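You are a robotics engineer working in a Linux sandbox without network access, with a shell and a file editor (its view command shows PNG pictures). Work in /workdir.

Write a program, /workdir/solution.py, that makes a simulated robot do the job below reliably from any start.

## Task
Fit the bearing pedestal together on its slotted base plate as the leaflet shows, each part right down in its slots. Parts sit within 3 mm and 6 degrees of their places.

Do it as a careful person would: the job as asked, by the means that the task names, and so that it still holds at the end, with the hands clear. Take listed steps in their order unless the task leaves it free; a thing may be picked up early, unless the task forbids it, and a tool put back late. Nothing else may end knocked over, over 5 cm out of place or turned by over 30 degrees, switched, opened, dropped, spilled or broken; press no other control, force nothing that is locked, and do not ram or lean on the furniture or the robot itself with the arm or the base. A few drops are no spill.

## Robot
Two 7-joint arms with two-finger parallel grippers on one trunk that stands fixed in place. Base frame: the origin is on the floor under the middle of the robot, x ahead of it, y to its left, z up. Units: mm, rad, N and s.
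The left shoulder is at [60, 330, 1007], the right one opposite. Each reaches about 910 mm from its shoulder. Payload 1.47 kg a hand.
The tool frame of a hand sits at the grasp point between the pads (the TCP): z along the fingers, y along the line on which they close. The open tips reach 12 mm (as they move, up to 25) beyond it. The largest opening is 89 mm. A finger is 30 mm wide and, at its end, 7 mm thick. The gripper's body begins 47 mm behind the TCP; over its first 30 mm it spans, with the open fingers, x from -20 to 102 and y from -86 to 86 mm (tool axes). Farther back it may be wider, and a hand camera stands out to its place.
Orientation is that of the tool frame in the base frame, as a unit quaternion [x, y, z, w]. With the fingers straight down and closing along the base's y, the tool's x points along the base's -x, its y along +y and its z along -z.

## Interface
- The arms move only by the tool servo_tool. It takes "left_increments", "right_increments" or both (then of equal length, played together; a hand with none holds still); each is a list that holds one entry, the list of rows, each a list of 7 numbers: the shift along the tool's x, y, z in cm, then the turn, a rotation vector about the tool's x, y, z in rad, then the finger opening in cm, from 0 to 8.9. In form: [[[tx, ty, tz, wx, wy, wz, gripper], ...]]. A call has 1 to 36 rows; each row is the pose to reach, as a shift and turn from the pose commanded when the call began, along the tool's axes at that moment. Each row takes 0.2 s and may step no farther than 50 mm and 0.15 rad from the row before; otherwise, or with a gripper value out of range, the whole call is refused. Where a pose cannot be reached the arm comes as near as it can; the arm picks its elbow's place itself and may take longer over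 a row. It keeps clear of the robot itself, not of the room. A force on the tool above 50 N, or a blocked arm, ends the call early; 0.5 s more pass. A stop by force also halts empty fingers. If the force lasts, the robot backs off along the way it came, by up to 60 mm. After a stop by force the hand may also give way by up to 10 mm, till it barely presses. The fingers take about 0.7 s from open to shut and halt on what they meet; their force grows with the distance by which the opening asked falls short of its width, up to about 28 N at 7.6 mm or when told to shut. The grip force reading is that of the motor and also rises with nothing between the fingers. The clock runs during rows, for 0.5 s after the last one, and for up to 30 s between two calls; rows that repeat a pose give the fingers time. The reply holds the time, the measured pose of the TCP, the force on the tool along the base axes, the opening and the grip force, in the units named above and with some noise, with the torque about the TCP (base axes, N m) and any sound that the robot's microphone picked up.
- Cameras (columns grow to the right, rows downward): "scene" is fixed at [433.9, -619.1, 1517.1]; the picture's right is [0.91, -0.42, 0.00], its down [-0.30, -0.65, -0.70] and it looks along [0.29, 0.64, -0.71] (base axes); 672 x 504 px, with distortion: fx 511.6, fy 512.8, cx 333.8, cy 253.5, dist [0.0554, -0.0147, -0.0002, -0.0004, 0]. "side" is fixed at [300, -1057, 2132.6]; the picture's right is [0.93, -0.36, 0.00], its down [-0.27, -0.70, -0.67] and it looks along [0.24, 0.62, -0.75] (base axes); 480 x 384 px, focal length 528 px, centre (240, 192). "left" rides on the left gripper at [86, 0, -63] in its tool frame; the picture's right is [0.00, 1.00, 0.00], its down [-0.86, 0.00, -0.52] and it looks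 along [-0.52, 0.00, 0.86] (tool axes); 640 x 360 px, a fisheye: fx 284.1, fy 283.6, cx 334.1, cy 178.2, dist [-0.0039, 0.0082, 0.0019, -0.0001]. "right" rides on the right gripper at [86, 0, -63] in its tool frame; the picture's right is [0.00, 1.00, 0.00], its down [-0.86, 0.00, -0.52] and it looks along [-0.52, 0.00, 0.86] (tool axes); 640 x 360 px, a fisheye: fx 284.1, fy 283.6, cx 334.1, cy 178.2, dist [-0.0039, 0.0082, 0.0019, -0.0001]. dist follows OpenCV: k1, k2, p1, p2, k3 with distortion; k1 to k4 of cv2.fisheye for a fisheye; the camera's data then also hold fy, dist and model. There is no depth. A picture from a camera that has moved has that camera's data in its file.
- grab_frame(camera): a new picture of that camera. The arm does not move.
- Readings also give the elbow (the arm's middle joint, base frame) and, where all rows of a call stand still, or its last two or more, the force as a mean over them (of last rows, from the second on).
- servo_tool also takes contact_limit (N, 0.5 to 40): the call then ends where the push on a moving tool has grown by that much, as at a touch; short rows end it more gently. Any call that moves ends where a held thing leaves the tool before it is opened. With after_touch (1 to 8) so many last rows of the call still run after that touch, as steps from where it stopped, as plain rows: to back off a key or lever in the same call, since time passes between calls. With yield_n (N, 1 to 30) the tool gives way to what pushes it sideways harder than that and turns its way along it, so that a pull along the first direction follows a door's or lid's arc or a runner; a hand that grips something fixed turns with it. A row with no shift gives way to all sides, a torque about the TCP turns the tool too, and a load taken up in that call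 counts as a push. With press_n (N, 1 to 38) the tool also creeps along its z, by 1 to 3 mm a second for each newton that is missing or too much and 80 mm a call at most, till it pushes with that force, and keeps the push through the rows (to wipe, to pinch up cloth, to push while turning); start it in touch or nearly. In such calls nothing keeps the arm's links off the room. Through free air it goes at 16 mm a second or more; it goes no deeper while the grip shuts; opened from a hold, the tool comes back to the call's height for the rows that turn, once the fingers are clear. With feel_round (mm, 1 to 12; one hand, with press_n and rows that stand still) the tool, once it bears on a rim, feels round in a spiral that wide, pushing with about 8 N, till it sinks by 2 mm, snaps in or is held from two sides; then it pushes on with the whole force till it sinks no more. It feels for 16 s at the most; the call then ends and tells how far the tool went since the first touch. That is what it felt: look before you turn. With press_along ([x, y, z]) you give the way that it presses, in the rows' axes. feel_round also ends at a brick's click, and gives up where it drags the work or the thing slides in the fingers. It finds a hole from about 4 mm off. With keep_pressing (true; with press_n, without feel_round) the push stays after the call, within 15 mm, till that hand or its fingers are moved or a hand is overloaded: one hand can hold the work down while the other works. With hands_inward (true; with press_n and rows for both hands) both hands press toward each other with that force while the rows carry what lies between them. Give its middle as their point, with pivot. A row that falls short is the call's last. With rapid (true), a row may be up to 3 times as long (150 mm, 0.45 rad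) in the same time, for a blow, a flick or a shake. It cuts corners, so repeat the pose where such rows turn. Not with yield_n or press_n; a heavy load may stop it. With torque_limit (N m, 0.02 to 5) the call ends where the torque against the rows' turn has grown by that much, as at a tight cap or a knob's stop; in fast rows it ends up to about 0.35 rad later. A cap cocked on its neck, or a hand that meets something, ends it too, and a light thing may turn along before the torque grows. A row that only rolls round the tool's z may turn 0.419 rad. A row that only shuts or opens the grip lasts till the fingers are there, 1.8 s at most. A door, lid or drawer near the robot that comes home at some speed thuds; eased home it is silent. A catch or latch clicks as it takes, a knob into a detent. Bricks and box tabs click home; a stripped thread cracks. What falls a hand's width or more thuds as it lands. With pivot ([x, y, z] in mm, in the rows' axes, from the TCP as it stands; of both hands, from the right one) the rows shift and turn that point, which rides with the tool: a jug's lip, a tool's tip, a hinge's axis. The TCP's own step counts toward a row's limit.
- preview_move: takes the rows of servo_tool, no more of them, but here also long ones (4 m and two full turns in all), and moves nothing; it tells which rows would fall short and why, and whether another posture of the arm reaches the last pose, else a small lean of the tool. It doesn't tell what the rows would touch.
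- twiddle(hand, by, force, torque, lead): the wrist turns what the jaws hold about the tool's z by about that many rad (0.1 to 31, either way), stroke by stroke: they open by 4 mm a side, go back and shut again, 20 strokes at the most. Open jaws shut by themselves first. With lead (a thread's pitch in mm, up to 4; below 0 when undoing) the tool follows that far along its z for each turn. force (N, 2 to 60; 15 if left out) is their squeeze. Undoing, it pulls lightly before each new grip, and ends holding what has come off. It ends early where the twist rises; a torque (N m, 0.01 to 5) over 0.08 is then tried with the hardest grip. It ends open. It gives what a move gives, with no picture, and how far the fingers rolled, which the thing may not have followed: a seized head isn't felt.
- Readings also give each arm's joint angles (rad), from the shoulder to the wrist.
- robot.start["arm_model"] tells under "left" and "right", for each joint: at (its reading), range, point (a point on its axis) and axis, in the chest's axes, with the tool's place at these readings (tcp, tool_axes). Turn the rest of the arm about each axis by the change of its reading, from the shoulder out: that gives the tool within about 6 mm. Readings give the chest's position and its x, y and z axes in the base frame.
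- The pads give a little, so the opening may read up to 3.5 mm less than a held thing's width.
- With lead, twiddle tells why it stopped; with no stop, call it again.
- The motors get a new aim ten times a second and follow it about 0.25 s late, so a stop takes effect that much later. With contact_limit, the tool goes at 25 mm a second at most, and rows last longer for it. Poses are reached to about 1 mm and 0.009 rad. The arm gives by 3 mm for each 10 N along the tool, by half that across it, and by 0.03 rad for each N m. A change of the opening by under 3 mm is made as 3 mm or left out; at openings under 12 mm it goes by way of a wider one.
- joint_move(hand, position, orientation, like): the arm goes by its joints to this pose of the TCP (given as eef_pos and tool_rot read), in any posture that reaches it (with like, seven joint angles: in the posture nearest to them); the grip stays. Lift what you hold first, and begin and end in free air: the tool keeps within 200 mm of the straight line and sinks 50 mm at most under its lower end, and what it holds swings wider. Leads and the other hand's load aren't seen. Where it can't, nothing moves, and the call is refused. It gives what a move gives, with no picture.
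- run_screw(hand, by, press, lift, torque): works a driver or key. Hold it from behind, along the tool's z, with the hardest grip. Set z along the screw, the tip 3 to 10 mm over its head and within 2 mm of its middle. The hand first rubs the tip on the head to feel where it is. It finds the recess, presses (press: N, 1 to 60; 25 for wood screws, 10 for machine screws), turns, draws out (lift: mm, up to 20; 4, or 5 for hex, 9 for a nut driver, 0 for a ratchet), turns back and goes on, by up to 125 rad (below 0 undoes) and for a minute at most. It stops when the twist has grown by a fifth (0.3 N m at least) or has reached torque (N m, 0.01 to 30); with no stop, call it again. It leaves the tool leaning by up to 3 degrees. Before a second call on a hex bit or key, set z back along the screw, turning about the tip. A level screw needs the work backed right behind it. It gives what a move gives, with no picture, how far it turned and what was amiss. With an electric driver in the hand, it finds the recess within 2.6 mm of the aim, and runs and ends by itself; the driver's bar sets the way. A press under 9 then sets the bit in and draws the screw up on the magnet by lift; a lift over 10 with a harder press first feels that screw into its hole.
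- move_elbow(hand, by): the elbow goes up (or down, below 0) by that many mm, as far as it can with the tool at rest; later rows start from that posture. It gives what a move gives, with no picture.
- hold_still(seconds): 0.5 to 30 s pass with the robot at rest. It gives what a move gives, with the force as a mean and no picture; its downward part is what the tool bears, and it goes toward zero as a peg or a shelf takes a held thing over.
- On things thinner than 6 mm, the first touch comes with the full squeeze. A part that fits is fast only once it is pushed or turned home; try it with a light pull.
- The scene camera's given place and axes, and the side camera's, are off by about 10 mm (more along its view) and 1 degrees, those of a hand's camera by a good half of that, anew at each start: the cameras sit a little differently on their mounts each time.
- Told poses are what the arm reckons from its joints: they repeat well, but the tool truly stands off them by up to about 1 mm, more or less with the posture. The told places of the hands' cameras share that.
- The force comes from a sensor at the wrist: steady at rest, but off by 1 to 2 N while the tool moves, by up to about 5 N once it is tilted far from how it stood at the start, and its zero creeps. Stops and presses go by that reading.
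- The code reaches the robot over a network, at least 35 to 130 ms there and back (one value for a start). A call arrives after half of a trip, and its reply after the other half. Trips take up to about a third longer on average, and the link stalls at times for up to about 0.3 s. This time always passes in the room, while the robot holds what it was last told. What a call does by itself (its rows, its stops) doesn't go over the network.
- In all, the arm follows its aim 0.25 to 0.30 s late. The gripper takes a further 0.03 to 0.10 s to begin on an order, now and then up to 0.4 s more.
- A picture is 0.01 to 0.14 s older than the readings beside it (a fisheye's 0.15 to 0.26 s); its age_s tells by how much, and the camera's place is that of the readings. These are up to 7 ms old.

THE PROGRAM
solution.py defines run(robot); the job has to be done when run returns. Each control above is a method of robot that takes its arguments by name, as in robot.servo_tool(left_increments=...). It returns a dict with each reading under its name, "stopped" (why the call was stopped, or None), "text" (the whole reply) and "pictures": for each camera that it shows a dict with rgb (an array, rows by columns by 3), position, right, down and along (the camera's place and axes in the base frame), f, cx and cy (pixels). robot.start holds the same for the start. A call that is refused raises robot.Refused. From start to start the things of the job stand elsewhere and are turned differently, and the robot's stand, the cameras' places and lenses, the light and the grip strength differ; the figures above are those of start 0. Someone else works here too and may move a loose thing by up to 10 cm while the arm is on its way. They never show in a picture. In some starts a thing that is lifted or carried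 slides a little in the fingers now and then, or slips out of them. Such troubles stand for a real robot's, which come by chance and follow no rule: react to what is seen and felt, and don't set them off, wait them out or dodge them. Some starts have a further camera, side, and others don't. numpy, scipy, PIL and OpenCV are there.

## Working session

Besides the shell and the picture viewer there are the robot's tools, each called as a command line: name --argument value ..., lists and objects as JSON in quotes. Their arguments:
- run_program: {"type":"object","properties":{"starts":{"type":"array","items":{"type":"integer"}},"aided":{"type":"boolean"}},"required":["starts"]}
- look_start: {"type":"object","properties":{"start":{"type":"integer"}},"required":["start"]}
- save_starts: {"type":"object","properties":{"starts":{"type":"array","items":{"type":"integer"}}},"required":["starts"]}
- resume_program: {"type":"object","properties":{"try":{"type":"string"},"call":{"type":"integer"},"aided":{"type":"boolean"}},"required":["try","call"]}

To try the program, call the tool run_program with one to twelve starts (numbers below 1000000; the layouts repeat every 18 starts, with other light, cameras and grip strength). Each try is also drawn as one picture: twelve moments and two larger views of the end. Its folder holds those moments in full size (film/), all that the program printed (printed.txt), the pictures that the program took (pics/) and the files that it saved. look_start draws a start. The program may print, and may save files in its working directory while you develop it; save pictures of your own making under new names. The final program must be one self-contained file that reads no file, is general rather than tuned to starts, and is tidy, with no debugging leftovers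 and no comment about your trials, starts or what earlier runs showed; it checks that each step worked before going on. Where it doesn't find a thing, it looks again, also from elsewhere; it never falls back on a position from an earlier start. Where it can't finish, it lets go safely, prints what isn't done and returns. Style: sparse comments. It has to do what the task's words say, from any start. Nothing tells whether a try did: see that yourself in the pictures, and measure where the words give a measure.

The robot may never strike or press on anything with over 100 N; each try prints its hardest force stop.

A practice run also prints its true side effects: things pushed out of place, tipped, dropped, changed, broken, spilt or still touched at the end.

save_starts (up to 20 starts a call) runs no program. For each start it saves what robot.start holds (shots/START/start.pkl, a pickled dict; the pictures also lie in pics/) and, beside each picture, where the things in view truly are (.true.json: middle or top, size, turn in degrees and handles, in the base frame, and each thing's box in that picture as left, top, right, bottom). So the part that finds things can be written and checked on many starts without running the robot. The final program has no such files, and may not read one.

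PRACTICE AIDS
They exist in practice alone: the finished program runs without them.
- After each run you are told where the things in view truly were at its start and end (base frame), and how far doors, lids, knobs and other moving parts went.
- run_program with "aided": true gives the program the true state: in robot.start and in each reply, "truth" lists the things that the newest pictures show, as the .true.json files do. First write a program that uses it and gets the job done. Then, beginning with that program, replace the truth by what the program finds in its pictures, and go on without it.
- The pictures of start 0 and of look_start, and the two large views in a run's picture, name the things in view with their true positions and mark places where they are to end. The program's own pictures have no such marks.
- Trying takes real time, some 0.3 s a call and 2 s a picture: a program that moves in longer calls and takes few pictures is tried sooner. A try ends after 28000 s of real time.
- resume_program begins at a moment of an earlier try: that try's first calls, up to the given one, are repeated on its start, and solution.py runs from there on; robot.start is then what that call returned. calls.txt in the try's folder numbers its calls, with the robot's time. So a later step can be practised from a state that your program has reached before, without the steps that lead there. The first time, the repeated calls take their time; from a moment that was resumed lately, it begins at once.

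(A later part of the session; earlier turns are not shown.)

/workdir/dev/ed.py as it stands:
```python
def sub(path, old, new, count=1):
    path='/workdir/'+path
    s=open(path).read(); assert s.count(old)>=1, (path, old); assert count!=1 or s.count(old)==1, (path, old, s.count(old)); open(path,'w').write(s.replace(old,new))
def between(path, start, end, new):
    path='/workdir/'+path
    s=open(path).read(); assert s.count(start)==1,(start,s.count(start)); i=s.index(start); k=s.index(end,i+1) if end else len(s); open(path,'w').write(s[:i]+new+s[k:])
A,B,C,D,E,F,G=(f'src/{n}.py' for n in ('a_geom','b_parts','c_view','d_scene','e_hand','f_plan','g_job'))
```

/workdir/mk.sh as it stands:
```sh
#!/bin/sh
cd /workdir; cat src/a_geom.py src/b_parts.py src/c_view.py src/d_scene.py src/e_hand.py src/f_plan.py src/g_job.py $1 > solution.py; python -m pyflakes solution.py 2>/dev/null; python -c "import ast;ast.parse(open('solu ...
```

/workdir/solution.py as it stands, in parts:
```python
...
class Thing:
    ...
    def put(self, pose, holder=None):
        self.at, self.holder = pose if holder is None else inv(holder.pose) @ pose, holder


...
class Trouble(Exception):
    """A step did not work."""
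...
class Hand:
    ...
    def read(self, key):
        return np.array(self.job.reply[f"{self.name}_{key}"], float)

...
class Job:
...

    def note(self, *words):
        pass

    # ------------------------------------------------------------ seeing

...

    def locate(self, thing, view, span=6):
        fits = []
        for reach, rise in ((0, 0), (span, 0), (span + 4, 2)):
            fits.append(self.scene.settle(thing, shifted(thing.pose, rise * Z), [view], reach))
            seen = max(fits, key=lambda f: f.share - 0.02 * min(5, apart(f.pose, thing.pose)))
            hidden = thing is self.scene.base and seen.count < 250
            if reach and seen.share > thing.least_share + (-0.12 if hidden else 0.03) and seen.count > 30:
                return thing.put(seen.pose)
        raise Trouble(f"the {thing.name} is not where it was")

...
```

```bash
cd /workdir; cat src/f_plan.py
```

```text
# ---------------------------------------------------------------- planning

HOVER, APART, GRIPPER_GAP = 62.0, 140.0, 3.5
Move = collections.namedtuple("Move", "hand part grasp goal cost")
Nudge = collections.namedtuple("Nudge", "cost tool lead presses")


class Planner:
    def __init__(self, scene, hands):
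        self.scene, self.hands, self.failures = scene, hands, collections.Counter()

    def clearance(self, part, pose, grasp, carrier=None):
        """The least room that the gripper has as it takes or leaves the part at this pose."""
        others = [t for t in self.scene.known(part, carrier or part) if t.holder not in self.hands]
        least = np.inf
        for opening, rise in ((grasp.width, 0), *((grasp.opening, rise) for rise in (0, 8, 20, 40, 70))):
            points, margins = gripper(opening)
            points = apply(backed(pose @ grasp.pose, rise), points)
            least = min(least, (self.scene.gap(points, others) - margins).min())
            if least < 0 or part.shape.distance(apply(inv(pose), points[margins > 1])).min() < 3:
                return -1.0
        return least

    def stretch(self, hand, poses):
        """A cost that grows as the poses near the end of the arm's reach, and is infinite under the table's top."""
        room = np.minimum(hand.chain.room(poses), hand.chain.room(poses + frame(HOVER * Z, np.zeros((3, 3)))) + 6)
        lowest = poses[..., 2, 3] + (poses[..., 2, :3] @ gripper(26)[0][::12].T).min(-1)
        possible = (room > 3) & (lowest > self.scene.table - 8) & (poses[..., 2, 2] < -0.2)
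        return np.where(possible, (np.maximum(0, 35 - room) / 25) ** 2, np.inf)

    def effort(self, hand, part, pose, grasp, carrier=None):
        room, tool = self.clearance(part, pose, grasp, carrier), pose @ grasp.pose
        return np.inf if room < 0 else 0.3 * max(0.0, 3 - room) + hand.chain.solve([tool, backed(tool, 25)])[1].max()

    def price(self, grasp):
        return grasp.cost + 2 * self.failures[id(grasp)]

    def choose(self, parts, goals, grasps, goal_costs=0.0, carrier=None):
        """The best way for one hand to bring one of these parts to one of these poses, if there is any."""
        goals, poses = np.array(goals), np.array([g.pose for g in grasps])
        ways, costs = [], []
        for part, hand in itertools.product(parts, self.hands):
            if part.holder is hand and hand.uses(grasps):
                options = [(hand.hold, 0.0)]
            elif part.holder in self.hands or hand.load:
                continue
            else:
                options = zip(grasps, self.stretch(hand, part.pose @ poses))
            for grasp, stretch in options:
                if np.isfinite(stretch):
                    ways.append((hand, part, grasp))
                    costs.append(self.price(grasp) + stretch + goal_costs + self.stretch(hand, goals @ grasp.pose))
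        costs = np.reshape(costs, (len(ways), len(goals)))

        @functools.cache
        def taking(i):
            hand, part, grasp = ways[i]
            return 0.0 if part.holder is hand else self.effort(hand, part, part.pose, grasp)

        best, least, tried = None, np.inf, 0
        for i, k in zip(*np.unravel_index(np.argsort(costs, None), costs.shape)):
            if costs[i, k] >= least or tried > (400 if best is None else 40):
                break
            if costs[i, k] + taking(i) < least:
                tried += 1
                hand, part, grasp = ways[i]
                total = costs[i, k] + taking(i) + self.effort(hand, part, goals[k], grasp, carrier)
                if total < least:
                    best, least = Move(hand, part, grasp, goals[k], total), total
        return best

    def options(self, part, poses, grasps, pose_costs=0.0):
        """For each hand, its better ways to hold the part at one of these poses."""
        poses, moves = np.array(poses), []
        for hand in self.hands:
            costs = np.array([self.price(g) + pose_costs + self.stretch(hand, poses @ g.pose) for g in grasps])
            found = []
            for i in np.argsort(costs.min(1)):
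                for k in np.argsort(costs[i])[:4]:
                    if len(found) < 80 and np.isfinite(costs[i, k]):
                        cost = costs[i, k] + self.effort(hand, part, poses[k], grasps[i])
                        if np.isfinite(cost):
                            found.append(Move(hand, part, grasps[i], poses[k], cost))
                            break
            moves += found
        return sorted(moves, key=lambda m: m.cost)

    def relay(self, part, goals, grasps, goal_costs=0.0):
        """Moves that pass the part from hand to hand till one of these grasps sets it down at one of these poses."""
        every, lasts = part.kind.all_grasps, self.options(part, goals, grasps, goal_costs)
        held = part.holder in self.hands
        firsts = [Move(part.holder, part, part.holder.hold, None, 0.0)] if held else self.options(part, [part.pose], every)
        chains = [(a, c) for a in firsts for c in lasts if a.hand is not c.hand]
        for hand in self.hands:
            middles = [Move(hand.other, part, g, None, self.price(g) + 3) for g in every if g.cost < 5 and g.width < 10]
            chains += itertools.product([m for m in firsts if m.hand is hand][:5], middles, [m for m in lasts if m.hand is hand][:8])
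        gaps, best, least = {}, None, np.inf
        for chain in sorted(chains, key=lambda c: sum(m.cost for m in c)):
            cost, pairs = sum(m.cost for m in chain), list(itertools.pairwise(chain))
            if cost >= least:
                break
            for a, b in pairs:
                key = id(a.grasp), id(b.grasp)
                if cost < least and key not in gaps:
                    gaps[key] = self.between_grippers(a.grasp, b.grasp)
                cost += 0.3 * max(0, 10 - gaps[key]) if cost < least and gaps[key] > GRIPPER_GAP else np.inf
            if cost < least and all(self.meeting(a.hand, a.grasp, b.grasp) is not None for a, b in pairs):
                best, least = chain, cost
        return best

    def route(self, parts, goals, grasps, goal_costs=0.0, passing=True):
        move = self.choose(parts, goals, grasps, goal_costs)
        if move or not passing:
            return move and [move]
        return next(filter(None, (self.relay(part, goals, grasps, goal_costs) for part in parts)), None)

    def spots(self, part, reserved):
        """Poses at which the part can wait on the table, and how little each suits."""
        scene = self.scene
        vacancy = scene.vacancy([(t.shape, t.pose) for t in scene.known(part) if t.holder not in self.hands] + reserved)
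        places = GRID[::8, ::8].reshape(-1, 2)
        far = np.min([np.linalg.norm(places - hand.chain.points[0, :2], axis=1) for hand in self.hands], 0)
        sides = [UPRIGHT, inv(UPRIGHT)] if part.kind.racked else [np.eye(4)]
        rests = [(flat(0, 0, 0, yaw) @ side, 0.0) for yaw in np.radians(np.arange(0, 360, 30)) for side in sides]
        if part.kind is BOSSES and part.pose[2, 2] < 0.5:
            rests += [(flat(0, 0, 0, yaw) @ LYING @ turn, 4 + np.cos(yaw))
                      for yaw in np.radians(np.arange(90, 271, 45)) for turn in BOSSES.turns]
        poses, costs = [], []
        for rest, extra in rests:
            points = apply(rest, part.shape.points)
            outline = places[:, None] + points[::1 + len(points) // 50, :2]
            gap, inside = vacancy(outline).min(1), scene.on_table(outline).min(1)
            cost = (np.maximum(0, 45 - gap) / 12 + np.maximum(0, 45 - inside) / 20 + np.maximum(0, far - 620) / 25
                    + np.linalg.norm(places - part.pose[:2, 3], axis=1) / 300 + extra)
            cost[(gap < 14) | (inside < 8) | (far > 690)] = np.inf
            for i in np.argsort(cost)[:6]:
                if np.isfinite(cost[i]):
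                    poses.append(shifted(rest, [*places[i], scene.table - points[:, 2].min()]))
                    costs.append(cost[i])
        return poses, np.array(costs)

    def slides(self, part, others):
        """Straight ways for a loose part toward freer ground within reach: cost, bearing and length."""
        scene, points, centre = self.scene, apply(part.pose, part.shape.points), apply(part.pose, part.shape.middle)
        relief = scene.relief([(t.shape, t.pose) for t in others])
        vacancy = {level: cv2.distanceTransform(np.uint8(relief < level + 3), cv2.DIST_L2, 5) * CELL for level in (0, 8, 18)}
        nearest = min((scene.base, scene.large, scene.small), key=lambda t: t.shape.distance(apply(inv(t.pose), centre)))
        slides = []
        for bearing in heading(nearest.pose) + np.radians(np.arange(0, 360, 15)):
            path = np.arange(0, 225, 5)[:, None] * rot(Z, bearing)[:, 0]
            gaps = scene.gap(points[::2] + path[:, None] + 2 * Z, others).min(1)
            blocked = np.cumsum(np.clip(min(gaps[0], 0) - gaps, 0, 2))
            for i in (7, 10, 14, 19, 25, 33, 44):
                end, middle = (points + path[i])[:, :2], (centre + path[i])[:2]
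                level = min(vacancy, key=lambda level: abs(level - relief[tuple(cells(middle))]))
                cramped = np.maximum(0, 22 - vacancy[level][tuple(cells(end).T)])
                far = min(np.linalg.norm(middle - hand.chain.points[0, :2]) for hand in self.hands)
                if scene.on_table(middle) > 40:
                    slides.append((cramped.mean() / 2 + cramped.max() / 8 + max(0, far - 660) / 12 + blocked[i] / 2 + i / 16 / self.failures[part]
                                   + max(0, 70 - scene.on_table(middle)) / 15, bearing, 5 * i))
        return slides

    def presses(self, part):
        """Poses of the shut fingers on the face of a plate that lies flat on the table."""
        points, skin = apply(part.pose, part.shape.points), gripper(0)[0]
        if part.kind is BOSSES or points[:, 2].max() > self.scene.table + 2 * part.shape.half.min() + 3:
            return
        for azimuth, lean, offset in itertools.product(range(0, 360, 30), (0, 15, 30, 45), (0, 0.35, -0.35)):
            R = pointing(*np.radians([azimuth, lean]))
            tip = skin[skin @ R[2] < (skin @ R[2]).min() + 0.1].mean(0)
            face = apply(part.pose, part.shape.middle + offset * part.shape.half * X) + part.shape.half.min() * Z
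            yield Nudge(lean / 30 + 3 * abs(offset), frame(face - R @ tip, R), 0.0, True)

    def pushes(self, part, bearing):
        """Poses of the shut fingers just behind a part that is to go this way."""
        axes = flat(*apply(part.pose, part.shape.middle)[:2], 0, bearing)
        ahead, side, height = apply(inv(axes) @ part.pose, part.shape.points).T
        levels = np.arange(max(height.min(), self.scene.table) + 1.8, height.max() - 2, 8)
        for azimuth, lean, level in itertools.product(np.radians(range(0, 360, 30)), (0, 15, 30), levels):
            R = pointing(azimuth, np.radians(lean))
            skin = gripper(0)[0] @ R.T
            rise = level - skin[:, 2].min()
            foot = skin[skin[:, 2] + rise < height.max() + 1]
            offsets = np.arange(-26, 27, 2)
            outside = np.maximum(foot[:, 1].min() + offsets[:, None] - side, side - foot[:, 1].max() - offsets[:, None])
            met = np.where((outside < -1) & (height > level + 2), ahead, np.inf)
            for offset, beside, row in zip(offsets, outside, met):
                if np.isfinite(row.min()):
                    touching, start = side[row < row.min() + 4], ahead[beside < 2].min() - 3
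                    cost = (max(touching.min(), -touching.max(), 0) / 6 + abs(offset) / 20 + lean / 30
                            + (level - levels[0]) / 25 + 0.5 * np.cos(azimuth) ** 2 + 0.7 * abs(np.sin(2 * azimuth)))
                    yield Nudge(0.3 + cost, axes @ frame((start - foot[:, 0].max(), offset, rise), R), row.min() - start, False)

    def nudge(self, part):
        """A hand, where its shut fingers begin, and their stroke, for a loose part that can't be gripped as it lies."""
        scene, others = self.scene, [t for t in self.scene.known(part) if t.holder not in self.hands]
        skin, margins = gripper(0)
        self.failures[part] += 1
        rng, spread = np.random.default_rng(self.failures[part]), 0.8 * (self.failures[part] - 1)

        def free(poses, step):
            points = skin[::step] @ poses[:, :3, :3].transpose(0, 2, 1) + poses[:, None, :3, 3]
            return (scene.gap(points, others) - margins[::step]).min(1) > 0.2

        @functools.cache
        def starts(bearing):
            nudges = sorted([*self.presses(part), *self.pushes(part, bearing)], key=lambda n: n.cost)
            poses = np.array([n.tool for n in nudges]).reshape(-1, 4, 4)
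            usable = np.isfinite([self.stretch(hand, poses) for hand in self.hands]).any(0)
            usable[usable] = free(poses[usable], 23)
            return list(itertools.compress(nudges, usable))

        best, least = None, np.inf
        slides = sorted((cost + spread * rng.random(), *rest) for cost, *rest in self.slides(part, others))
        for cost, bearing, length in slides[:70]:
            way = rot(Z, bearing)[:, 0]
            for nudge in starts(bearing)[:150] if cost < least else ():
                if cost + nudge.cost >= least:
                    break
                stroke = way * (length + nudge.lead)
                poses = np.array([shifted(nudge.tool, s * stroke) for s in np.linspace(0, 1, 2 + length // 8)]
                                 + [shifted(nudge.tool, s * stroke + z * Z) for s in (0, 1) for z in (15, 35)])
                if free(poses, 23).all() and free(poses, 1).all():
                    for hand in self.hands:
                        total = cost + nudge.cost + self.stretch(hand, poses).max()
                        if not hand.load and total < least and hand.chain.solve(poses[::3])[1].max() < 3:
                            best, least = (hand, nudge, stroke), total
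        return best

    def needs(self, holder):
        """The plain tool poses at which the remaining work on this holder is done, each with its hand."""
        scene, needs = self.scene, []
        for kind in KINDS[:-1]:
            parts = [t for t in scene.waiting(kind) if t in scene.known() and holder in (scene.base, t.holder)]
            if parts:
                picks = np.array([levelled(t.pose) @ kind.plain for t in parts])
                hand = max(self.hands, key=lambda h: h.chain.room(picks).min())
                poses = [holder.pose @ p @ kind.plain for p in scene.open_places(kind)] if holder is scene.base else picks
                needs += [(hand, backed(pose, 25)) for pose in poses]
        return needs

    def room(self, holder, shifts):
        moved = np.zeros((len(shifts), 4, 4))
        moved[:, :3, 3] = shifts
        return np.min([hand.chain.room(pose + moved) for hand, pose in self.needs(holder)] + [np.full(len(shifts), 16)], 0)

    def shift(self, holder):
        """The slide that brings the work on this holder within reach, and how far it nudges the plate rest."""
        scene, now = self.scene, self.room(holder, [np.zeros(3)])[0]
        best, least = (np.zeros(3), 0.0), -8 * now - 45
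        if now > 5:
            return best
        shifts = np.array([(x, y, 0.0) for x in range(-220, 61, 5) for y in range(-200, 201, 5)])
        length = np.linalg.norm(shifts, axis=1)
        costs = length - 8 * self.room(holder, shifts)
        walls = scene.vacancy([(t.shape, t.pose) for t in scene.known(holder, scene.rest) if t.kind is None])
        rest = scene.vacancy([(t.shape, t.pose) for t in scene.known() if t is scene.rest])
        rim = apply(holder.pose, holder.shape.points)[:, :2]
        for i in np.argsort(costs):
            if costs[i] >= least:
                break
            path = rim + np.linspace(0, 1, 2 + int(length[i] / 4))[:, None, None] * shifts[i, :2]
            if (scene.on_table(path[-1]).min() < -60 or scene.on_table(path[-1].mean(0)) < 70
                    or (walls(path) < np.minimum(walls(rim) - CELL, 9)).any()):
                continue
            nudge = length[i] * np.maximum.accumulate((rest(path) < CELL).any(1)).mean()
            if nudge < 36 and costs[i] + 3 * nudge < least:
                best, least = (shifts[i], nudge), costs[i] + 3 * nudge
        return best

    def swept(self, holder, shift):
        return [(holder.shape, shifted(holder.pose, s * shift)) for s in np.linspace(0, 1, 2 + int(np.linalg.norm(shift) / 15))]

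    def between_grippers(self, one, other):
        """The room between two grippers on one part, as the second comes and the first goes."""
        least = np.inf
        for a, b in ((one, other), (other, one)):
            still = cKDTree(apply(a.pose, gripper(a.width)[0]))
            for opening, back in ((b.width, 0), (b.opening, 0), (b.opening, 15), (b.opening, 40)):
                points, margins = gripper(opening)
                points = apply(b.pose @ frame(-back * Z), points)
                least = min(least, (still.query(points, distance_upper_bound=30)[0] - margins).min())
                if least < GRIPPER_GAP:
                    return least
        return least

    def meeting(self, giver, given, taken):
        """A pose of the part over the table at which both hands can hold it."""
        across = unit(taken.pose[:3, 2] - given.pose[:3, 2]) * giver.side
        first = unit(np.cross(across, [0.3, 0.5, 0.8]))
        level = np.array([first, across, np.cross(first, across)])
        centre = (given.pose[:3, 3] + taken.pose[:3, 3]) / 2
        poses = np.array([frame((x, 0, z), rot(X, roll) @ rot(Y, pitch) @ level) @ frame(-centre)
                          for x in (600, 660) for z in (960, 1010) for roll in (0, 0.3, -0.3)
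                          for pitch in np.radians(np.arange(0, 360, 20))])
        cost = poses[:, 2, 3] / 100
        for hand, grasp in ((giver, given), (giver.other, taken)):
            for tools in (poses @ grasp.pose, frame(APART * hand.side * Y) @ poses @ grasp.pose @ frame(-HOVER * Z)):
                skins = gripper(40)[0][::8] @ tools[:, :3, :3].transpose(0, 2, 1) + tools[:, None, :3, 3]
                cost = cost + hand.chain.solve(tools)[1] + np.maximum(0, tools[:, 2, 2] + 0.5)
                cost[(skins[..., 2].min(1) < TRAVEL) | (skins[..., 0].max(1) > 780)] = np.inf
        return poses[cost.argmin()] if np.isfinite(cost.min()) else None
```

```bash
cd /workdir; tail -qn1 runs/026_*/log.txt; grep -v "^      " runs/026_start48/log.txt | sed -n '/^\[50[0-9]\]/,$p' | cut -c1-220 | head -80; cat dev/odd.sh
```

```text
[616] real 1642.14 cpu 75.96 MB 374
[705] real 1895.68 cpu 137.90 MB 571
[712] real 1834.05 cpu 144.48 MB 526
[543] real 1349.73 cpu 74.00 MB 399
[502] real 1231.92 cpu 70.20 MB 378
[606] real 1891.84 cpu 132.62 MB 657
[487] real 1246.59 cpu 71.27 MB 403
[558] real 1624.34 cpu 101.93 MB 583
[545] real 1496.95 cpu 74.83 MB 384
[503]     held 0.74 58 [-0.08  0.17 -0.35 -0.08  0.04 -0.  ] 0.00 0 [0. 0. 0. 0. 0. 0.]
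[506]     parked [-0.08 -0.39 -0.13]
[508] take_hold left boss [543.8 163.5 753. ] yaw -135.0 up [-57.3   0. ] grasp [-16.95   0.    24.8 ] [ 0.97  0.   -0.26] 26 4.93 goal [504.2  16.2 817.8] yaw -107.5 up [-0.1 -0.1]
[514]     locate boss 0.53 77 [0.04 0.07 0.03 0.25 0.04 0.  ] 0.53 77 
[517] take_hold -> True 24.00 [-0.31 -0.74  0.23  0.11 -0.08  0.11] [ 0.4 -0.5  0.3]
[519] seat left boss [47.  0. 68.] yaw 90.0 up [-0. -0.]
[519]     split [517.9  88.9 950.4] yaw 64.4 up [-26.   -8.8] 87.19 845.82 645.86
[524]     held 0.77 62 [ 0.06  0.16 -0.13 -0.07  0.24  0.01] 0.00 0 [0. 0. 0. 0. 0. 0.]
[524]     locate base plate 0.86 65 [ 1.02 -4.19 -0.74 -0.02 -0.03 -1.2 ] 0.84 67 DIFF 5.7
[527]     held 0.77 62 [ 0.03  0.   -0.08  0.02  0.12 -0.02] 0.00 0 [0. 0. 0. 0. 0. 0.]
[527]     locate base plate 0.93 67 [-0.58 -1.1  -0.44  0.01 -0.02 -2.09] 0.93 67 DIFF 2.6
[531]     held 0.79 62 [ 0.02  0.01  0.01  0.01  0.09 -0.01] 0.00 0 [0. 0. 0. 0. 0. 0.]
[531]     locate base plate 0.83 465 [-0.62  1.94 -0.31 -0.01  0.11  1.35] 0.83 465 
[533]     touch [-0.28  0.09 -0.18] [ 0.6 -1.6  2.5]
[535]     pressed True [-0.34  0.12 -0.26] [ 0.9 -1.4  2.7]
[539]     locate base plate 0.81 371 [-0.21  0.24  0.13  0.03 -0.01  0.07] 0.81 371 
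[557]     inspect top plate [0.77 0.4  0.32]
[557]     inspect boss [0.85 0.41 0.26]
[557]     inspect boss [0.94 0.32 0.17]
[557]     inspect web [0.74 0.54 0.37]
[557]     inspect web [0.67 0.45 0.39]
[557]     inspect lug [0.71 0.55 0.37]
[557]     inspect lug [0.8  0.55 0.42]
[557]     inspect rib [0.86 0.67 0.49]
[557]     inspect rib [0.75 0.53 0.29]
[557]     inspect gusset [0.83 0.54 0.51]
[557]     inspect gusset [0.91 0.6  0.34]
[557]     inspect gusset [0.82 0.61 0.48]
[557]     inspect gusset [0.69 0.57 0.12]
[558] real 1624.34 cpu 101.93 MB 583
#!/bin/sh
for d in /workdir/runs/$1_start*; do echo "== $(basename $d) $(tail -1 $d/log.txt)"; grep -v "^      " $d/log.txt | awk '
/TROUBLE|!!|look_closer|examine|nudge|hand_over ->|account|Traceback|Error|take_hold -> False/ {print; next}
/DIFF/ {if ($NF>1.5) print; next}
/ locate / {for(i=1;i<=NF;i++) if ($i ~ /^[01]\.[0-9][0-9]$/) {if ($i<0.6) print; break}; next}
/ inspect .*\[0\.[0-5]/ {print; next}
/ pressed / {s=$0; gsub(/[][]/," ",s); split(s,a," "); if (a[6]>3||a[6]<-2||a[3]=="False"||a[4]^2+a[5]^2>9) print; next}
/ caught / {s=$0; gsub(/[][]/," ",s); split(s,a," "); if (a[4]-a[3]<5||a[5]-a[3]<1.5||a[4]-a[5]<1.5) print; next}
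' | cut -c1-170; done
```

```bash
cd /workdir; cp -r src old/src_ctx7; cat > /tmp/e.py <<'EOF'
exec(open('/workdir/dev/ed.py').read())
sub(G, '''    def locate(self, thing, view, span=6):
        fits = []
''', '''    def locate(self, thing, view, span=6):
        """Takes the thing's pose from this view; a mere glimpse of the base plate only confirms it."""
        fits = []
''')
sub(G, "                return thing.put(seen.pose)\n        raise Trouble(f\"the {thing.name} is not where it was\")",
 "                return thing.put(thing.pose if hidden and seen.count < 100 else seen.pose)\n        raise Trouble(f\"the {thing.name} is not where it was\")")
EOF
python /tmp/e.py
cat > mkfinal.py <<'EOF'
import re, ast, glob
s = ''.join(open(f).read() for f in sorted(glob.glob('/workdir/src/*.py')))
s = s.replace("    def note(self, *words):\n        pass\n\n", "")
s = re.sub(r'^ *self\.(job\.)?note\(.*\n', '', s, flags=re.M)
assert 'note' not in s
ast.parse(s)
open('/workdir/solution.py', 'w').write(s)
print(len(s.splitlines()), max(map(len, s.splitlines())))
EOF
python mkfinal.py; python -m pyflakes solution.py; ./mk.sh dev/patch.py; grep -h "locate base" runs/02[56]_*/log.txt | awk '{print $6}' | sort -n | head -30 | tr '\n' ' '
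```

```text
1991 146
2097 solution.py
65 67 126 134 135 136 141 141 151 174 176 193 199 213 216 221 223 227 227 229 230 232 252 255 260 263 265 273 284 293 python3.13: No module named pyflakes
```

run_program --starts '[50,51,52,53,54,55,56,57,58]' --aided true

```text
start 50: the program ran to its end; ended at 1055 s after 585 calls; force stops 0; side effects: none; picture: runs/027_start50/film.png
truly, at the start (base frame, mm): slotted base plate middle [623.0, 42.0, 744.0], turned -156.0 degrees; long web plate middle [757.0, 350.0, 788.0], turned -100.0 degrees; cross rib middle [703.0, -129.0, 784.0], turned 1.0 degrees; lifting lug middle [663.0, 448.0, 780.0], turned -10.0 degrees; round boss middle [657.0, 62.0, 760.0], turned 119.0 degrees; long web plate middle [708.0, 359.0, 788.0], turned -100.0 degrees; cross rib middle [704.0, -181.0, 784.0], turned 1.0 degrees; lifting lug middle [654.0, 399.0, 780.0], turned -10.0 degrees; round boss middle [782.0, 97.0, 752.0], turned 136.0 degrees; gusset middle [748.0, -241.0, 779.0], turned 1.0 degrees; gusset middle [749.0, -301.0, 779.0], turned 1.0 degrees; gusset middle [661.0, -242.0, 779.0], turned -179.0 degrees; gusset middle [662.0, -302.0, 779.0], turned -179.0 degrees; top plate middle [547.0, 127.0, 750.0], turned 87.0 degrees; small parts board middle [704.0, -221.0, 749.0], turned -89.0 degrees; plate rest middle [540.0, 315.0, 748.0], turned -90.0 degrees
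truly, at the end (base frame, mm): slotted base plate middle [583.0, 20.0, 744.0], turned -157.0 degrees; long web plate middle [575.0, 37.0, 778.0], turned -157.0 degrees; cross rib middle [647.0, 47.0, 774.0], turned -67.0 degrees; lifting lug middle [476.0, -26.0, 770.0], turned -66.0 degrees; round boss middle [539.0, 1.0, 822.0], turned 82.0 degrees; long web plate middle [590.0, 2.0, 778.0], turned 23.0 degrees; cross rib middle [519.0, -8.0, 774.0], turned -67.0 degrees; lifting lug middle [689.0, 66.0, 770.0], turned 113.0 degrees; round boss middle [625.0, 38.0, 822.0], turned 137.0 degrees; gusset middle [578.0, -30.0, 769.0], turned -67.0 degrees; gusset middle [622.0, -11.0, 769.0], turned -67.0 degrees; gusset middle [544.0, 50.0, 769.0], turned 113.0 degrees; gusset middle [588.0, 69.0, 769.0], turned 113.0 degrees; top plate middle [582.0, 20.0, 812.0], turned -157.0 degrees; plate rest middle [540.0, 315.0, 748.0], turned -90.0 degrees
a web slipped out of the fingers; looking again

start 51: the program ran to its end; ended at 889 s after 519 calls; force stops 0; side effects: none; picture: runs/027_start51/film.png
truly, at the start (base frame, mm): slotted base plate middle [661.0, 14.0, 744.0], turned -23.0 degrees; long web plate middle [737.0, 292.0, 788.0], turned -92.0 degrees; cross rib middle [577.0, -181.0, 784.0], turned 18.0 degrees; lifting lug middle [630.0, 376.0, 780.0], turned -2.0 degrees; round boss middle [454.0, 195.0, 752.0], turned -61.0 degrees; long web plate middle [687.0, 294.0, 788.0], turned -92.0 degrees; cross rib middle [593.0, -231.0, 784.0], turned 18.0 degrees; lifting lug middle [628.0, 326.0, 780.0], turned -2.0 degrees; round boss middle [819.0, 404.0, 752.0], turned -145.0 degrees; gusset middle [654.0, -274.0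, 779.0], turned 18.0 degrees; gusset middle [672.0, -331.0, 779.0], turned 18.0 degrees; gusset middle [571.0, -301.0, 779.0], turned -162.0 degrees; gusset middle [590.0, -358.0, 779.0], turned -162.0 degrees; top plate middle [462.0, 366.0, 760.0], turned 113.0 degrees; small parts board middle [606.0, -269.0, 749.0], turned -72.0 degrees; plate rest middle [499.0, 316.0, 748.0], turned -77.0 degrees
truly, at the end (base frame, mm): slotted base plate middle [580.0, 52.0, 744.0], turned -23.0 degrees; long web plate middle [588.0, 69.0, 778.0], turned -23.0 degrees; cross rib middle [645.0, 25.0, 774.0], turned -113.0 degrees; lifting lug middle [687.0, 7.0, 770.0], turned 67.0 degrees; round boss middle [624.0, 33.0, 821.0], turned -136.0 degrees; long web plate middle [573.0, 34.0, 778.0], turned -23.0 degrees; cross rib middle [516.0, 79.0, 774.0], turned 67.0 degrees; lifting lug middle [473.0, 97.0, 770.0], turned -113.0 degrees; round boss middle [537.0, 70.0, 821.0], turned -46.0 degrees; gusset middle [586.0, 2.0, 769.0], turned -113.0 degrees; gusset middle [575.0, 101.0, 769.0], turned 67.0 degrees; gusset middle [619.0, 83.0, 769.0], turned 68.0 degrees; gusset middle [541.0, 21.0, 769.0], turned -113.0 degrees; top plate middle [581.0, 52.0, 812.0], turned -23.0 degrees; plate rest middle [498.0, 316.0, 748.0], turned -77.0 degrees
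the fingers did not get a boss; looking again

start 52: the program ran to its end; ended at 912 s after 524 calls; force stops 0; side effects: none; picture: runs/027_start52/film.png
truly, at the start (base frame, mm): slotted base plate middle [592.0, 36.0, 744.0], turned -83.0 degrees; long web plate middle [703.0, 320.0, 788.0], turned -99.0 degrees; cross rib middle [646.0, -152.0, 784.0], turned -6.0 degrees; lifting lug middle [607.0, 417.0, 780.0], turned -9.0 degrees; round boss middle [427.0, 42.0, 752.0], turned 9.0 degrees; long web plate middle [654.0, 328.0, 788.0], turned -99.0 degrees; cross rib middle [641.0, -204.0, 784.0], turned -6.0 degrees; lifting lug middle [599.0, 367.0, 780.0], turned -9.0 degrees; round boss middle [498.0, 35.0, 752.0], turned 159.0 degrees; gusset middle [678.0, -268.0, 779.0], turned -6.0 degrees; gusset middle [671.0, -328.0, 779.0], turned -6.0 degrees; gusset middle [591.0, -259.0, 779.0], turned 174.0 degrees; gusset middle [585.0, -318.0, 779.0], turned 174.0 degrees; top plate middle [430.0, 336.0, 754.0], turned -105.0 degrees; plate rest middle [489.0, 292.0, 748.0], turned -92.0 degrees; small parts board middle [637.0, -243.0, 749.0], turned -96.0 degrees
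truly, at the end (base frame, mm): slotted base plate middle [592.0, 36.0, 744.0], turned -83.0 degrees; long web plate middle [610.0, 38.0, 778.0], turned -83.0 degrees; cross rib middle [600.0, -34.0, 774.0], turned 7.0 degrees; lifting lug middle [606.0, -79.0, 770.0], turned 7.0 degrees; round boss middle [598.0, -11.0, 821.0], turned -15.0 degrees; long web plate middle [573.0, 33.0, 778.0], turned -83.0 degrees; cross rib middle [583.0, 105.0, 774.0], turned -173.0 degrees; lifting lug middle [578.0, 151.0, 770.0], turned 7.0 degrees; round boss middle [586.0, 82.0, 821.0], turned 135.0 degrees; gusset middle [546.0, 54.0, 769.0], turned -173.0 degrees; gusset middle [638.0, 17.0, 769.0], turned 7.0 degrees; gusset middle [632.0, 65.0, 769.0], turned 7.0 degrees; gusset middle [551.0, 7.0, 769.0], turned -173.0 degrees; top plate middle [592.0, 36.0, 812.0], turned -83.0 degrees; plate rest middle [489.0, 291.0, 748.0], turned -92.0 degrees; large parts board middle [645.0, 329.0, 749.0], turned -99.0 degrees
the fingers did not get a boss; looking again

start 53: the program ran to its end; ended at 811 s after 460 calls; force stops 0; side effects: none; picture: runs/027_start53/film.png
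truly, at the start (base frame, mm): slotted base plate middle [509.0, 54.0, 744.0], turned 13.0 degrees; long web plate middle [664.0, 386.0, 788.0], turned -100.0 degrees; cross rib middle [599.0, -150.0, 784.0], turned -25.0 degrees; lifting lug middle [570.0, 485.0, 780.0], turned -10.0 degrees; round boss middle [745.0, 360.0, 752.0], turned 149.0 degrees; long web plate middle [615.0, 395.0, 788.0], turned -100.0 degrees; cross rib middle [578.0, -197.0, 784.0], turned -25.0 degrees; lifting lug middle [561.0, 435.0, 780.0], turned -10.0 degrees; round boss middle [576.0, 234.0, 752.0], turned -136.0 degrees; gusset middle [592.0, -270.0, 779.0], turned -25.0 degrees; gusset middle [567.0, -325.0, 779.0], turned -25.0 degrees; gusset middle [513.0, -234.0, 779.0], turned 155.0 degrees; gusset middle [488.0, -288.0, 779.0], turned 155.0 degrees; top plate middle [403.0, 386.0, 754.0], turned -113.0 degrees; small parts board middle [561.0, -234.0, 749.0], turned -115.0 degrees; plate rest middle [425.0, 313.0, 748.0], turned -117.0 degrees
truly, at the end (base frame, mm): slotted base plate middle [508.0, 53.0, 744.0], turned 13.0 degrees; long web plate middle [513.0, 35.0, 778.0], turned -167.0 degrees; cross rib middle [577.0, 69.0, 774.0], turned -77.0 degrees; lifting lug middle [396.0, 27.0, 770.0], turned 103.0 degrees; round boss middle [554.0, 63.0, 821.0], turned -8.0 degrees; long web plate middle [504.0, 72.0, 778.0], turned 13.0 degrees; cross rib middle [440.0, 37.0, 774.0], turned -77.0 degrees; lifting lug middle [622.0, 80.0, 770.0], turned -77.0 degrees; round boss middle [463.0, 42.0, 821.0], turned -9.0 degrees; gusset middle [542.0, 16.0, 769.0], turned -77.0 degrees; gusset middle [522.0, 101.0, 769.0], turned 103.0 degrees; gusset middle [475.0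, 90.0, 769.0], turned 103.0 degrees; gusset middle [495.0, 5.0, 769.0], turned -77.0 degrees; top plate middle [509.0, 53.0, 812.0], turned -167.0 degrees; plate rest middle [426.0, 313.0, 748.0], turned -117.0 degrees; large parts board middle [606.0, 396.0, 749.0], turned -101.0 degrees

start 54: the program ran to its end; ended at 987 s after 592 calls; force stops 0; side effects: none; picture: runs/027_start54/film.png
truly, at the start (base frame, mm): slotted base plate middle [665.0, 42.0, 744.0], turned 167.0 degrees; long web plate middle [803.0, 285.0, 788.0], turned -90.0 degrees; cross rib middle [702.0, -180.0, 784.0], turned -25.0 degrees; lifting lug middle [693.0, 365.0, 780.0], turned 0.0 degrees; round boss middle [864.0, 202.0, 752.0], turned 83.0 degrees; long web plate middle [753.0, 285.0, 788.0], turned -90.0 degrees; cross rib middle [680.0, -227.0, 784.0], turned -25.0 degrees; lifting lug middle [693.0, 315.0, 780.0], turned 0.0 degrees; round boss middle [696.0, 53.0, 760.0], turned 74.0 degrees; gusset middle [694.0, -300.0, 779.0], turned -25.0 degrees; gusset middle [668.0, -354.0, 779.0], turned -25.0 degrees; gusset middle [615.0, -263.0, 779.0], turned 155.0 degrees; gusset middle [590.0, -317.0, 779.0], turned 155.0 degrees; top plate middle [594.0, 125.0, 757.0], turned -117.0 degrees; small parts board middle [663.0, -263.0, 749.0], turned -115.0 degrees
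truly, at the end (base frame, mm): slotted base plate middle [583.0, 58.0, 744.0], turned 167.0 degrees; long web plate middle [588.0, 76.0, 778.0], turned 167.0 degrees; cross rib middle [515.0, 73.0, 774.0], turned -103.0 degrees; lifting lug middle [470.0, 83.0, 770.0], turned -103.0 degrees; round boss middle [538.0, 68.0, 821.0], turned -169.0 degrees; long web plate middle [579.0, 39.0, 778.0], turned 167.0 degrees; cross rib middle [652.0, 42.0, 774.0], turned -103.0 degrees; lifting lug middle [696.0, 32.0, 770.0], turned 77.0 degrees; round boss middle [629.0, 48.0, 821.0], turned -155.0 degrees; gusset middle [550.0, 20.0, 769.0], turned -103.0 degrees; gusset middle [570.0, 105.0, 769.0], turned 77.0 degrees; gusset middle [617.0, 95.0, 769.0], turned 77.0 degrees; gusset middle [597.0, 10.0, 769.0], turned -103.0 degrees; top plate middle [584.0, 58.0, 812.0], turned -13.0 degrees

start 55: the program ran to its end; ended at 909 s after 523 calls; force stops 0; side effects: none; picture: runs/027_start55/film.png
truly, at the start (base frame, mm): slotted base plate middle [596.0, 172.0, 744.0], turned -95.0 degrees; long web plate middle [716.0, 447.0, 788.0], turned -95.0 degrees; cross rib middle [689.0, -54.0, 784.0], turned -2.0 degrees; lifting lug middle [614.0, 537.0, 780.0], turned -5.0 degrees; round boss middle [745.0, 150.0, 752.0], turned 96.0 degrees; long web plate middle [666.0, 452.0, 788.0], turned -95.0 degrees; cross rib middle [687.0, -106.0, 784.0], turned -2.0 degrees; lifting lug middle [609.0, 487.0, 780.0], turned -5.0 degrees; round boss middle [627.0, 75.0, 760.0], turned 12.0 degrees; gusset middle [729.0, -167.0, 779.0], turned -2.0 degrees; gusset middle [727.0, -227.0, 779.0], turned -2.0 degrees; gusset middle [642.0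, -165.0, 779.0], turned 178.0 degrees; gusset middle [641.0, -225.0, 779.0], turned 178.0 degrees; top plate middle [566.0, 278.0, 757.0], turned 90.0 degrees; plate rest middle [490.0, 415.0, 748.0], turned -90.0 degrees; large parts board middle [658.0, 453.0, 749.0], turned -95.0 degrees
truly, at the end (base frame, mm): slotted base plate middle [535.0, 108.0, 744.0], turned -96.0 degrees; long web plate middle [554.0, 106.0, 778.0], turned 84.0 degrees; cross rib middle [542.0, 178.0, 774.0], turned -6.0 degrees; lifting lug middle [524.0, -7.0, 770.0], turned -6.0 degrees; round boss middle [540.0, 155.0, 821.0], turned 58.0 degrees; long web plate middle [517.0, 110.0, 778.0], turned 84.0 degrees; cross rib middle [529.0, 38.0, 774.0], turned -6.0 degrees; lifting lug middle [547.0, 223.0, 770.0], turned -6.0 degrees; round boss middle [531.0, 62.0, 821.0], turned -173.0 degrees; gusset middle [581.0, 128.0, 769.0], turned -6.0 degrees; gusset middle [577.0, 80.0, 769.0], turned -6.0 degrees; gusset middle [490.0, 89.0, 769.0], turned 174.0 degrees; gusset middle [494.0, 136.0, 769.0], turned 174.0 degrees; top plate middle [535.0, 108.0, 812.0], turned 85.0 degrees; plate rest middle [490.0, 415.0, 748.0], turned -90.0 degrees; large parts board middle [657.0, 452.0, 749.0], turned -95.0 degrees

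start 56: the program ran to its end; ended at 1051 s after 565 calls; force stops 0; side effects: none; picture: runs/027_start56/film.png
truly, at the start (base frame, mm): slotted base plate middle [667.0, 17.0, 744.0], turned -20.0 degrees; long web plate middle [765.0, 330.0, 788.0], turned -89.0 degrees; cross rib middle [538.0, -155.0, 784.0], turned 10.0 degrees; lifting lug middle [653.0, 408.0, 780.0], turned 1.0 degrees; round boss middle [448.0, 160.0, 752.0], turned -19.0 degrees; long web plate middle [715.0, 329.0, 788.0], turned -89.0 degrees; cross rib middle [546.0, -206.0, 784.0], turned 10.0 degrees; lifting lug middle [654.0, 358.0, 780.0], turned 1.0 degrees; round boss middle [585.0, -14.0, 760.0], turned -170.0 degrees; gusset middle [599.0, -258.0, 779.0], turned 10.0 degrees; gusset middle [609.0, -317.0, 779.0], turned 10.0 degrees; gusset middle [514.0, -272.0, 779.0], turned -170.0 degrees; gusset middle [523.0, -332.0, 779.0], turned -170.0 degrees; top plate middle [612.0, 145.0, 757.0], turned -88.0 degrees; small parts board middle [553.0, -246.0, 749.0], turned -80.0 degrees; plate rest middle [540.0, 315.0, 748.0], turned -90.0 degrees
truly, at the end (base frame, mm): slotted base plate middle [582.0, 61.0, 744.0], turned -19.0 degrees; long web plate middle [575.0, 43.0, 778.0], turned -19.0 degrees; cross rib middle [516.0, 84.0, 774.0], turned 71.0 degrees; lifting lug middle [472.0, 99.0, 770.0], turned 71.0 degrees; round boss middle [538.0, 77.0, 821.0], turned 143.0 degrees; long web plate middle [588.0, 79.0, 778.0], turned 161.0 degrees; cross rib middle [648.0, 39.0, 774.0], turned -109.0 degrees; lifting lug middle [691.0, 23.0, 770.0], turned -109.0 degrees; round boss middle [626.0, 46.0, 821.0], turned -16.0 degrees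; gusset middle [545.0, 28.0, 769.0], turned -109.0 degrees; gusset middle [573.0, 111.0, 769.0], turned 71.0 degrees; gusset middle [590.0, 12.0, 769.0], turned -109.0 degrees; gusset middle [619.0, 95.0, 769.0], turned 71.0 degrees; top plate middle [582.0, 61.0, 812.0], turned -19.0 degrees; plate rest middle [540.0, 315.0, 748.0], turned -90.0 degrees; small parts board middle [553.0, -246.0, 749.0], turned -80.0 degrees
the fingers did not get a boss; looking again

start 57: the program ran to its end; ended at 1618 s after 920 calls; force stops 0; side effects: none; picture: runs/027_start57/film.png
truly, at the start (base frame, mm): slotted base plate middle [564.0, 142.0, 744.0], turned -98.0 degrees; long web plate middle [770.0, 449.0, 788.0], turned -80.0 degrees; cross rib middle [666.0, -95.0, 784.0], turned -1.0 degrees; lifting lug middle [649.0, 509.0, 780.0], turned 10.0 degrees; round boss middle [745.0, 102.0, 752.0], turned 23.0 degrees; long web plate middle [721.0, 440.0, 788.0], turned -80.0 degrees; cross rib middle [665.0, -147.0, 784.0], turned -1.0 degrees; lifting lug middle [657.0, 460.0, 780.0], turned 10.0 degrees; round boss middle [540.0, 205.0, 760.0], turned -36.0 degrees; gusset middle [708.0, -207.0, 779.0], turned -1.0 degrees; gusset middle [707.0, -267.0, 779.0], turned -1.0 degrees; gusset middle [621.0, -206.0, 779.0], turned 179.0 degrees; gusset middle [620.0, -266.0, 779.0], turned 179.0 degrees; top plate middle [463.0, 354.0, 755.0], turned 124.0 degrees; plate rest middle [510.0, 442.0, 748.0], turned -100.0 degrees; small parts board middle [665.0, -187.0, 749.0], turned -91.0 degrees
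truly, at the end (base frame, mm): slotted base plate middle [528.0, 108.0, 744.0], turned -97.0 degrees; long web plate middle [509.0, 110.0, 778.0], turned 83.0 degrees; cross rib middle [537.0, 177.0, 774.0], turned 173.0 degrees; lifting lug middle [542.0, 223.0, 770.0], turned -7.0 degrees; round boss middle [534.0, 154.0, 821.0], turned 16.0 degrees; long web plate middle [547.0, 105.0, 778.0], turned -97.0 degrees; cross rib middle [520.0, 38.0, 774.0], turned 173.0 degrees; lifting lug middle [514.0, -8.0, 770.0], turned -7.0 degrees; round boss middle [534.0, -403.0, 752.0], turned -73.0 degrees; gusset middle [488.0, 137.0, 769.0], turned 173.0 degrees; gusset middle [574.0, 126.0, 769.0], turned -7.0 degrees; gusset middle [482.0, 89.0, 769.0], turned 173.0 degrees; gusset middle [569.0, 79.0, 769.0], turned -7.0 degrees; top plate middle [528.0, 108.0, 812.0], turned -97.0 degrees; plate rest middle [510.0, 442.0, 748.0], turned -100.0 degrees; large parts board middle [692.0, 430.0, 749.0], turned -81.0 degrees
a boss slipped out of the fingers; looking again
joint_move was refused: it found no way there; nothing moved; looking again
joint_move was refused: it found no way there; nothing moved; looking again
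joint_move was refused: it found no way there; nothing moved; looking again
joint_move was refused: it found no way there; nothing moved; looking again
joint_move was refused: it found no way there; nothing moved; looking again
joint_move was refused: it found no way there; nothing moved; looking again
joint_move was refused: it found no way there; nothing moved; looking again
joint_move was refused: it found no way there; nothing moved; looking again
joint_move was refused: it found no way there; nothing moved; looking again
joint_move was refused: it found no way there; nothing moved; looking again
joint_move was refused: it found no way there; nothing moved; looking again
joint_move was refused: it found no way there; nothing moved; looking again
joint_move was refused: it found no way there; nothing moved; looking again
joint_move was refused: it found no way there; nothing moved; looking again
Not finished: joint_move was refused: it found no way there; nothing moved. Still to fit: boss.

start 58: the program ran to its end; ended at 949 s after 542 calls; force stops 0; side effects: none; picture: runs/027_start58/film.png
truly, at the start (base frame, mm): slotted base plate middle [664.0, 29.0, 744.0], turned -91.0 degrees; long web plate middle [781.0, 367.0, 788.0], turned -103.0 degrees; cross rib middle [610.0, -187.0, 784.0], turned -2.0 degrees; lifting lug middle [693.0, 471.0, 780.0], turned -13.0 degrees; round boss middle [738.0, 52.0, 760.0], turned 30.0 degrees; long web plate middle [732.0, 379.0, 788.0], turned -103.0 degrees; cross rib middle [608.0, -239.0, 784.0], turned -2.0 degrees; lifting lug middle [681.0, 422.0, 780.0], turned -13.0 degrees; round boss middle [474.0, 373.0, 752.0], turned 70.0 degrees; gusset middle [649.0, -301.0, 779.0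], turned -2.0 degrees; gusset middle [646.0, -361.0, 779.0], turned -2.0 degrees; gusset middle [562.0, -297.0, 779.0], turned 178.0 degrees; gusset middle [559.0, -357.0, 779.0], turned 178.0 degrees; top plate middle [519.0, 264.0, 756.0], turned 177.0 degrees; plate rest middle [546.0, 292.0, 748.0], turned -92.0 degrees; small parts board middle [606.0, -279.0, 749.0], turned -92.0 degrees
truly, at the end (base frame, mm): slotted base plate middle [614.0, 14.0, 744.0], turned -90.0 degrees; long web plate middle [633.0, 14.0, 778.0], turned -90.0 degrees; cross rib middle [614.0, 84.0, 774.0], turned 0.0 degrees; lifting lug middle [613.0, 130.0, 770.0], turned 1.0 degrees; round boss middle [614.0, 61.0, 821.0], turned 31.0 degrees; long web plate middle [595.0, 14.0, 778.0], turned 90.0 degrees; cross rib middle [614.0, -56.0, 774.0], turned 0.0 degrees; lifting lug middle [615.0, -102.0, 770.0], turned -179.0 degrees; round boss middle [614.0, -33.0, 821.0], turned 159.0 degrees; gusset middle [570.0, 38.0, 769.0], turned -180.0 degrees; gusset middle [658.0, -9.0, 769.0], turned 0.0 degrees; gusset middle [657.0, 39.0, 769.0], turned 0.0 degrees; gusset middle [571.0, -10.0, 769.0], turned -179.0 degrees; top plate middle [614.0, 14.0, 812.0], turned 90.0 degrees; plate rest middle [546.0, 292.0, 748.0], turned -92.0 degrees; small parts board middle [605.0, -279.0, 749.0], turned -92.0 degrees
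```

```bash
cd /workdir; grep -v "^      " runs/027_start57/log.txt | awk '/take_hold .* boss/{c++} c>=3' | cut -c1-220 | head -90
```

```text
[658] take_hold right boss [545.7 -77.6 752.3] yaw -93.8 up [-57.3  -0. ] grasp [-16.95   0.    24.8 ] [ 0.97  0.   -0.26] 26 4.93 goal [521.4  60.7 815. ] yaw -7.1 up [-0.1 -0.1]
[664]     locate boss 0.65 77 [ 0.15 -0.17  0.02 -0.5   0.07 -0.  ] 0.65 77 
[667] take_hold -> True 24.10 [-0.14  0.69  0.06  0.04  0.12 -0.05] [-1.2  1.2  1.1]
[669] seat right boss [-47.  -0.  68.] yaw -90.0 up [0. 0.]
[672] TROUBLE joint_move was refused: it found no way there; nothing moved
[686] review -> 
[686] seat right boss [-47.   0.  68.] yaw -90.0 up [ 0. -0.]
[690] TROUBLE joint_move was refused: it found no way there; nothing moved
[703] review -> 
[703] seat right boss [-47.   0.  68.] yaw -90.0 up [ 0. -0.]
[707] TROUBLE joint_move was refused: it found no way there; nothing moved
[720] review -> 
[720] seat right boss [-47.  -0.  68.] yaw -90.0 up [ 0. -0.]
[724] TROUBLE joint_move was refused: it found no way there; nothing moved
[737] review -> 
[737] seat right boss [-47.   0.  68.] yaw -90.0 up [ 0. -0.]
[741] TROUBLE joint_move was refused: it found no way there; nothing moved
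[754] review -> 
[754] seat right boss [-47.   0.  68.] yaw -90.0 up [ 0. -0.]
[758] TROUBLE joint_move was refused: it found no way there; nothing moved
[771] review -> 
[771] seat right boss [-47.   0.  68.] yaw -90.0 up [ 0. -0.]
[775] TROUBLE joint_move was refused: it found no way there; nothing moved
[788] review -> 
[788] seat right boss [-47.  -0.  68.] yaw -90.0 up [ 0. -0.]
[792] TROUBLE joint_move was refused: it found no way there; nothing moved
[805] review -> 
[805] seat right boss [-47.   0.  68.] yaw -90.0 up [ 0. -0.]
[809] TROUBLE joint_move was refused: it found no way there; nothing moved
[822] review -> 
[822] seat right boss [-47.   0.  68.] yaw -90.0 up [ 0. -0.]
[826] TROUBLE joint_move was refused: it found no way there; nothing moved
[839] review -> 
[839] seat right boss [-47.  -0.  68.] yaw -90.0 up [ 0. -0.]
[843] TROUBLE joint_move was refused: it found no way there; nothing moved
[856] review -> 
[856] seat right boss [-47.   0.  68.] yaw -90.0 up [ 0. -0.]
[860] TROUBLE joint_move was refused: it found no way there; nothing moved
[873] review -> 
[873] seat right boss [-47.  -0.  68.] yaw -90.0 up [ 0. -0.]
[877] TROUBLE joint_move was refused: it found no way there; nothing moved
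[890] review -> 
[890] seat right boss [-47.   0.  68.] yaw -90.0 up [ 0. -0.]
[894] TROUBLE joint_move was refused: it found no way there; nothing moved
[907] review -> 
[907] seat right boss [-47.  -0.  68.] yaw -90.0 up [ 0. -0.]
[911] TROUBLE joint_move was refused: it found no way there; nothing moved
[920] real 2432.33 cpu 161.17 MB 589
```

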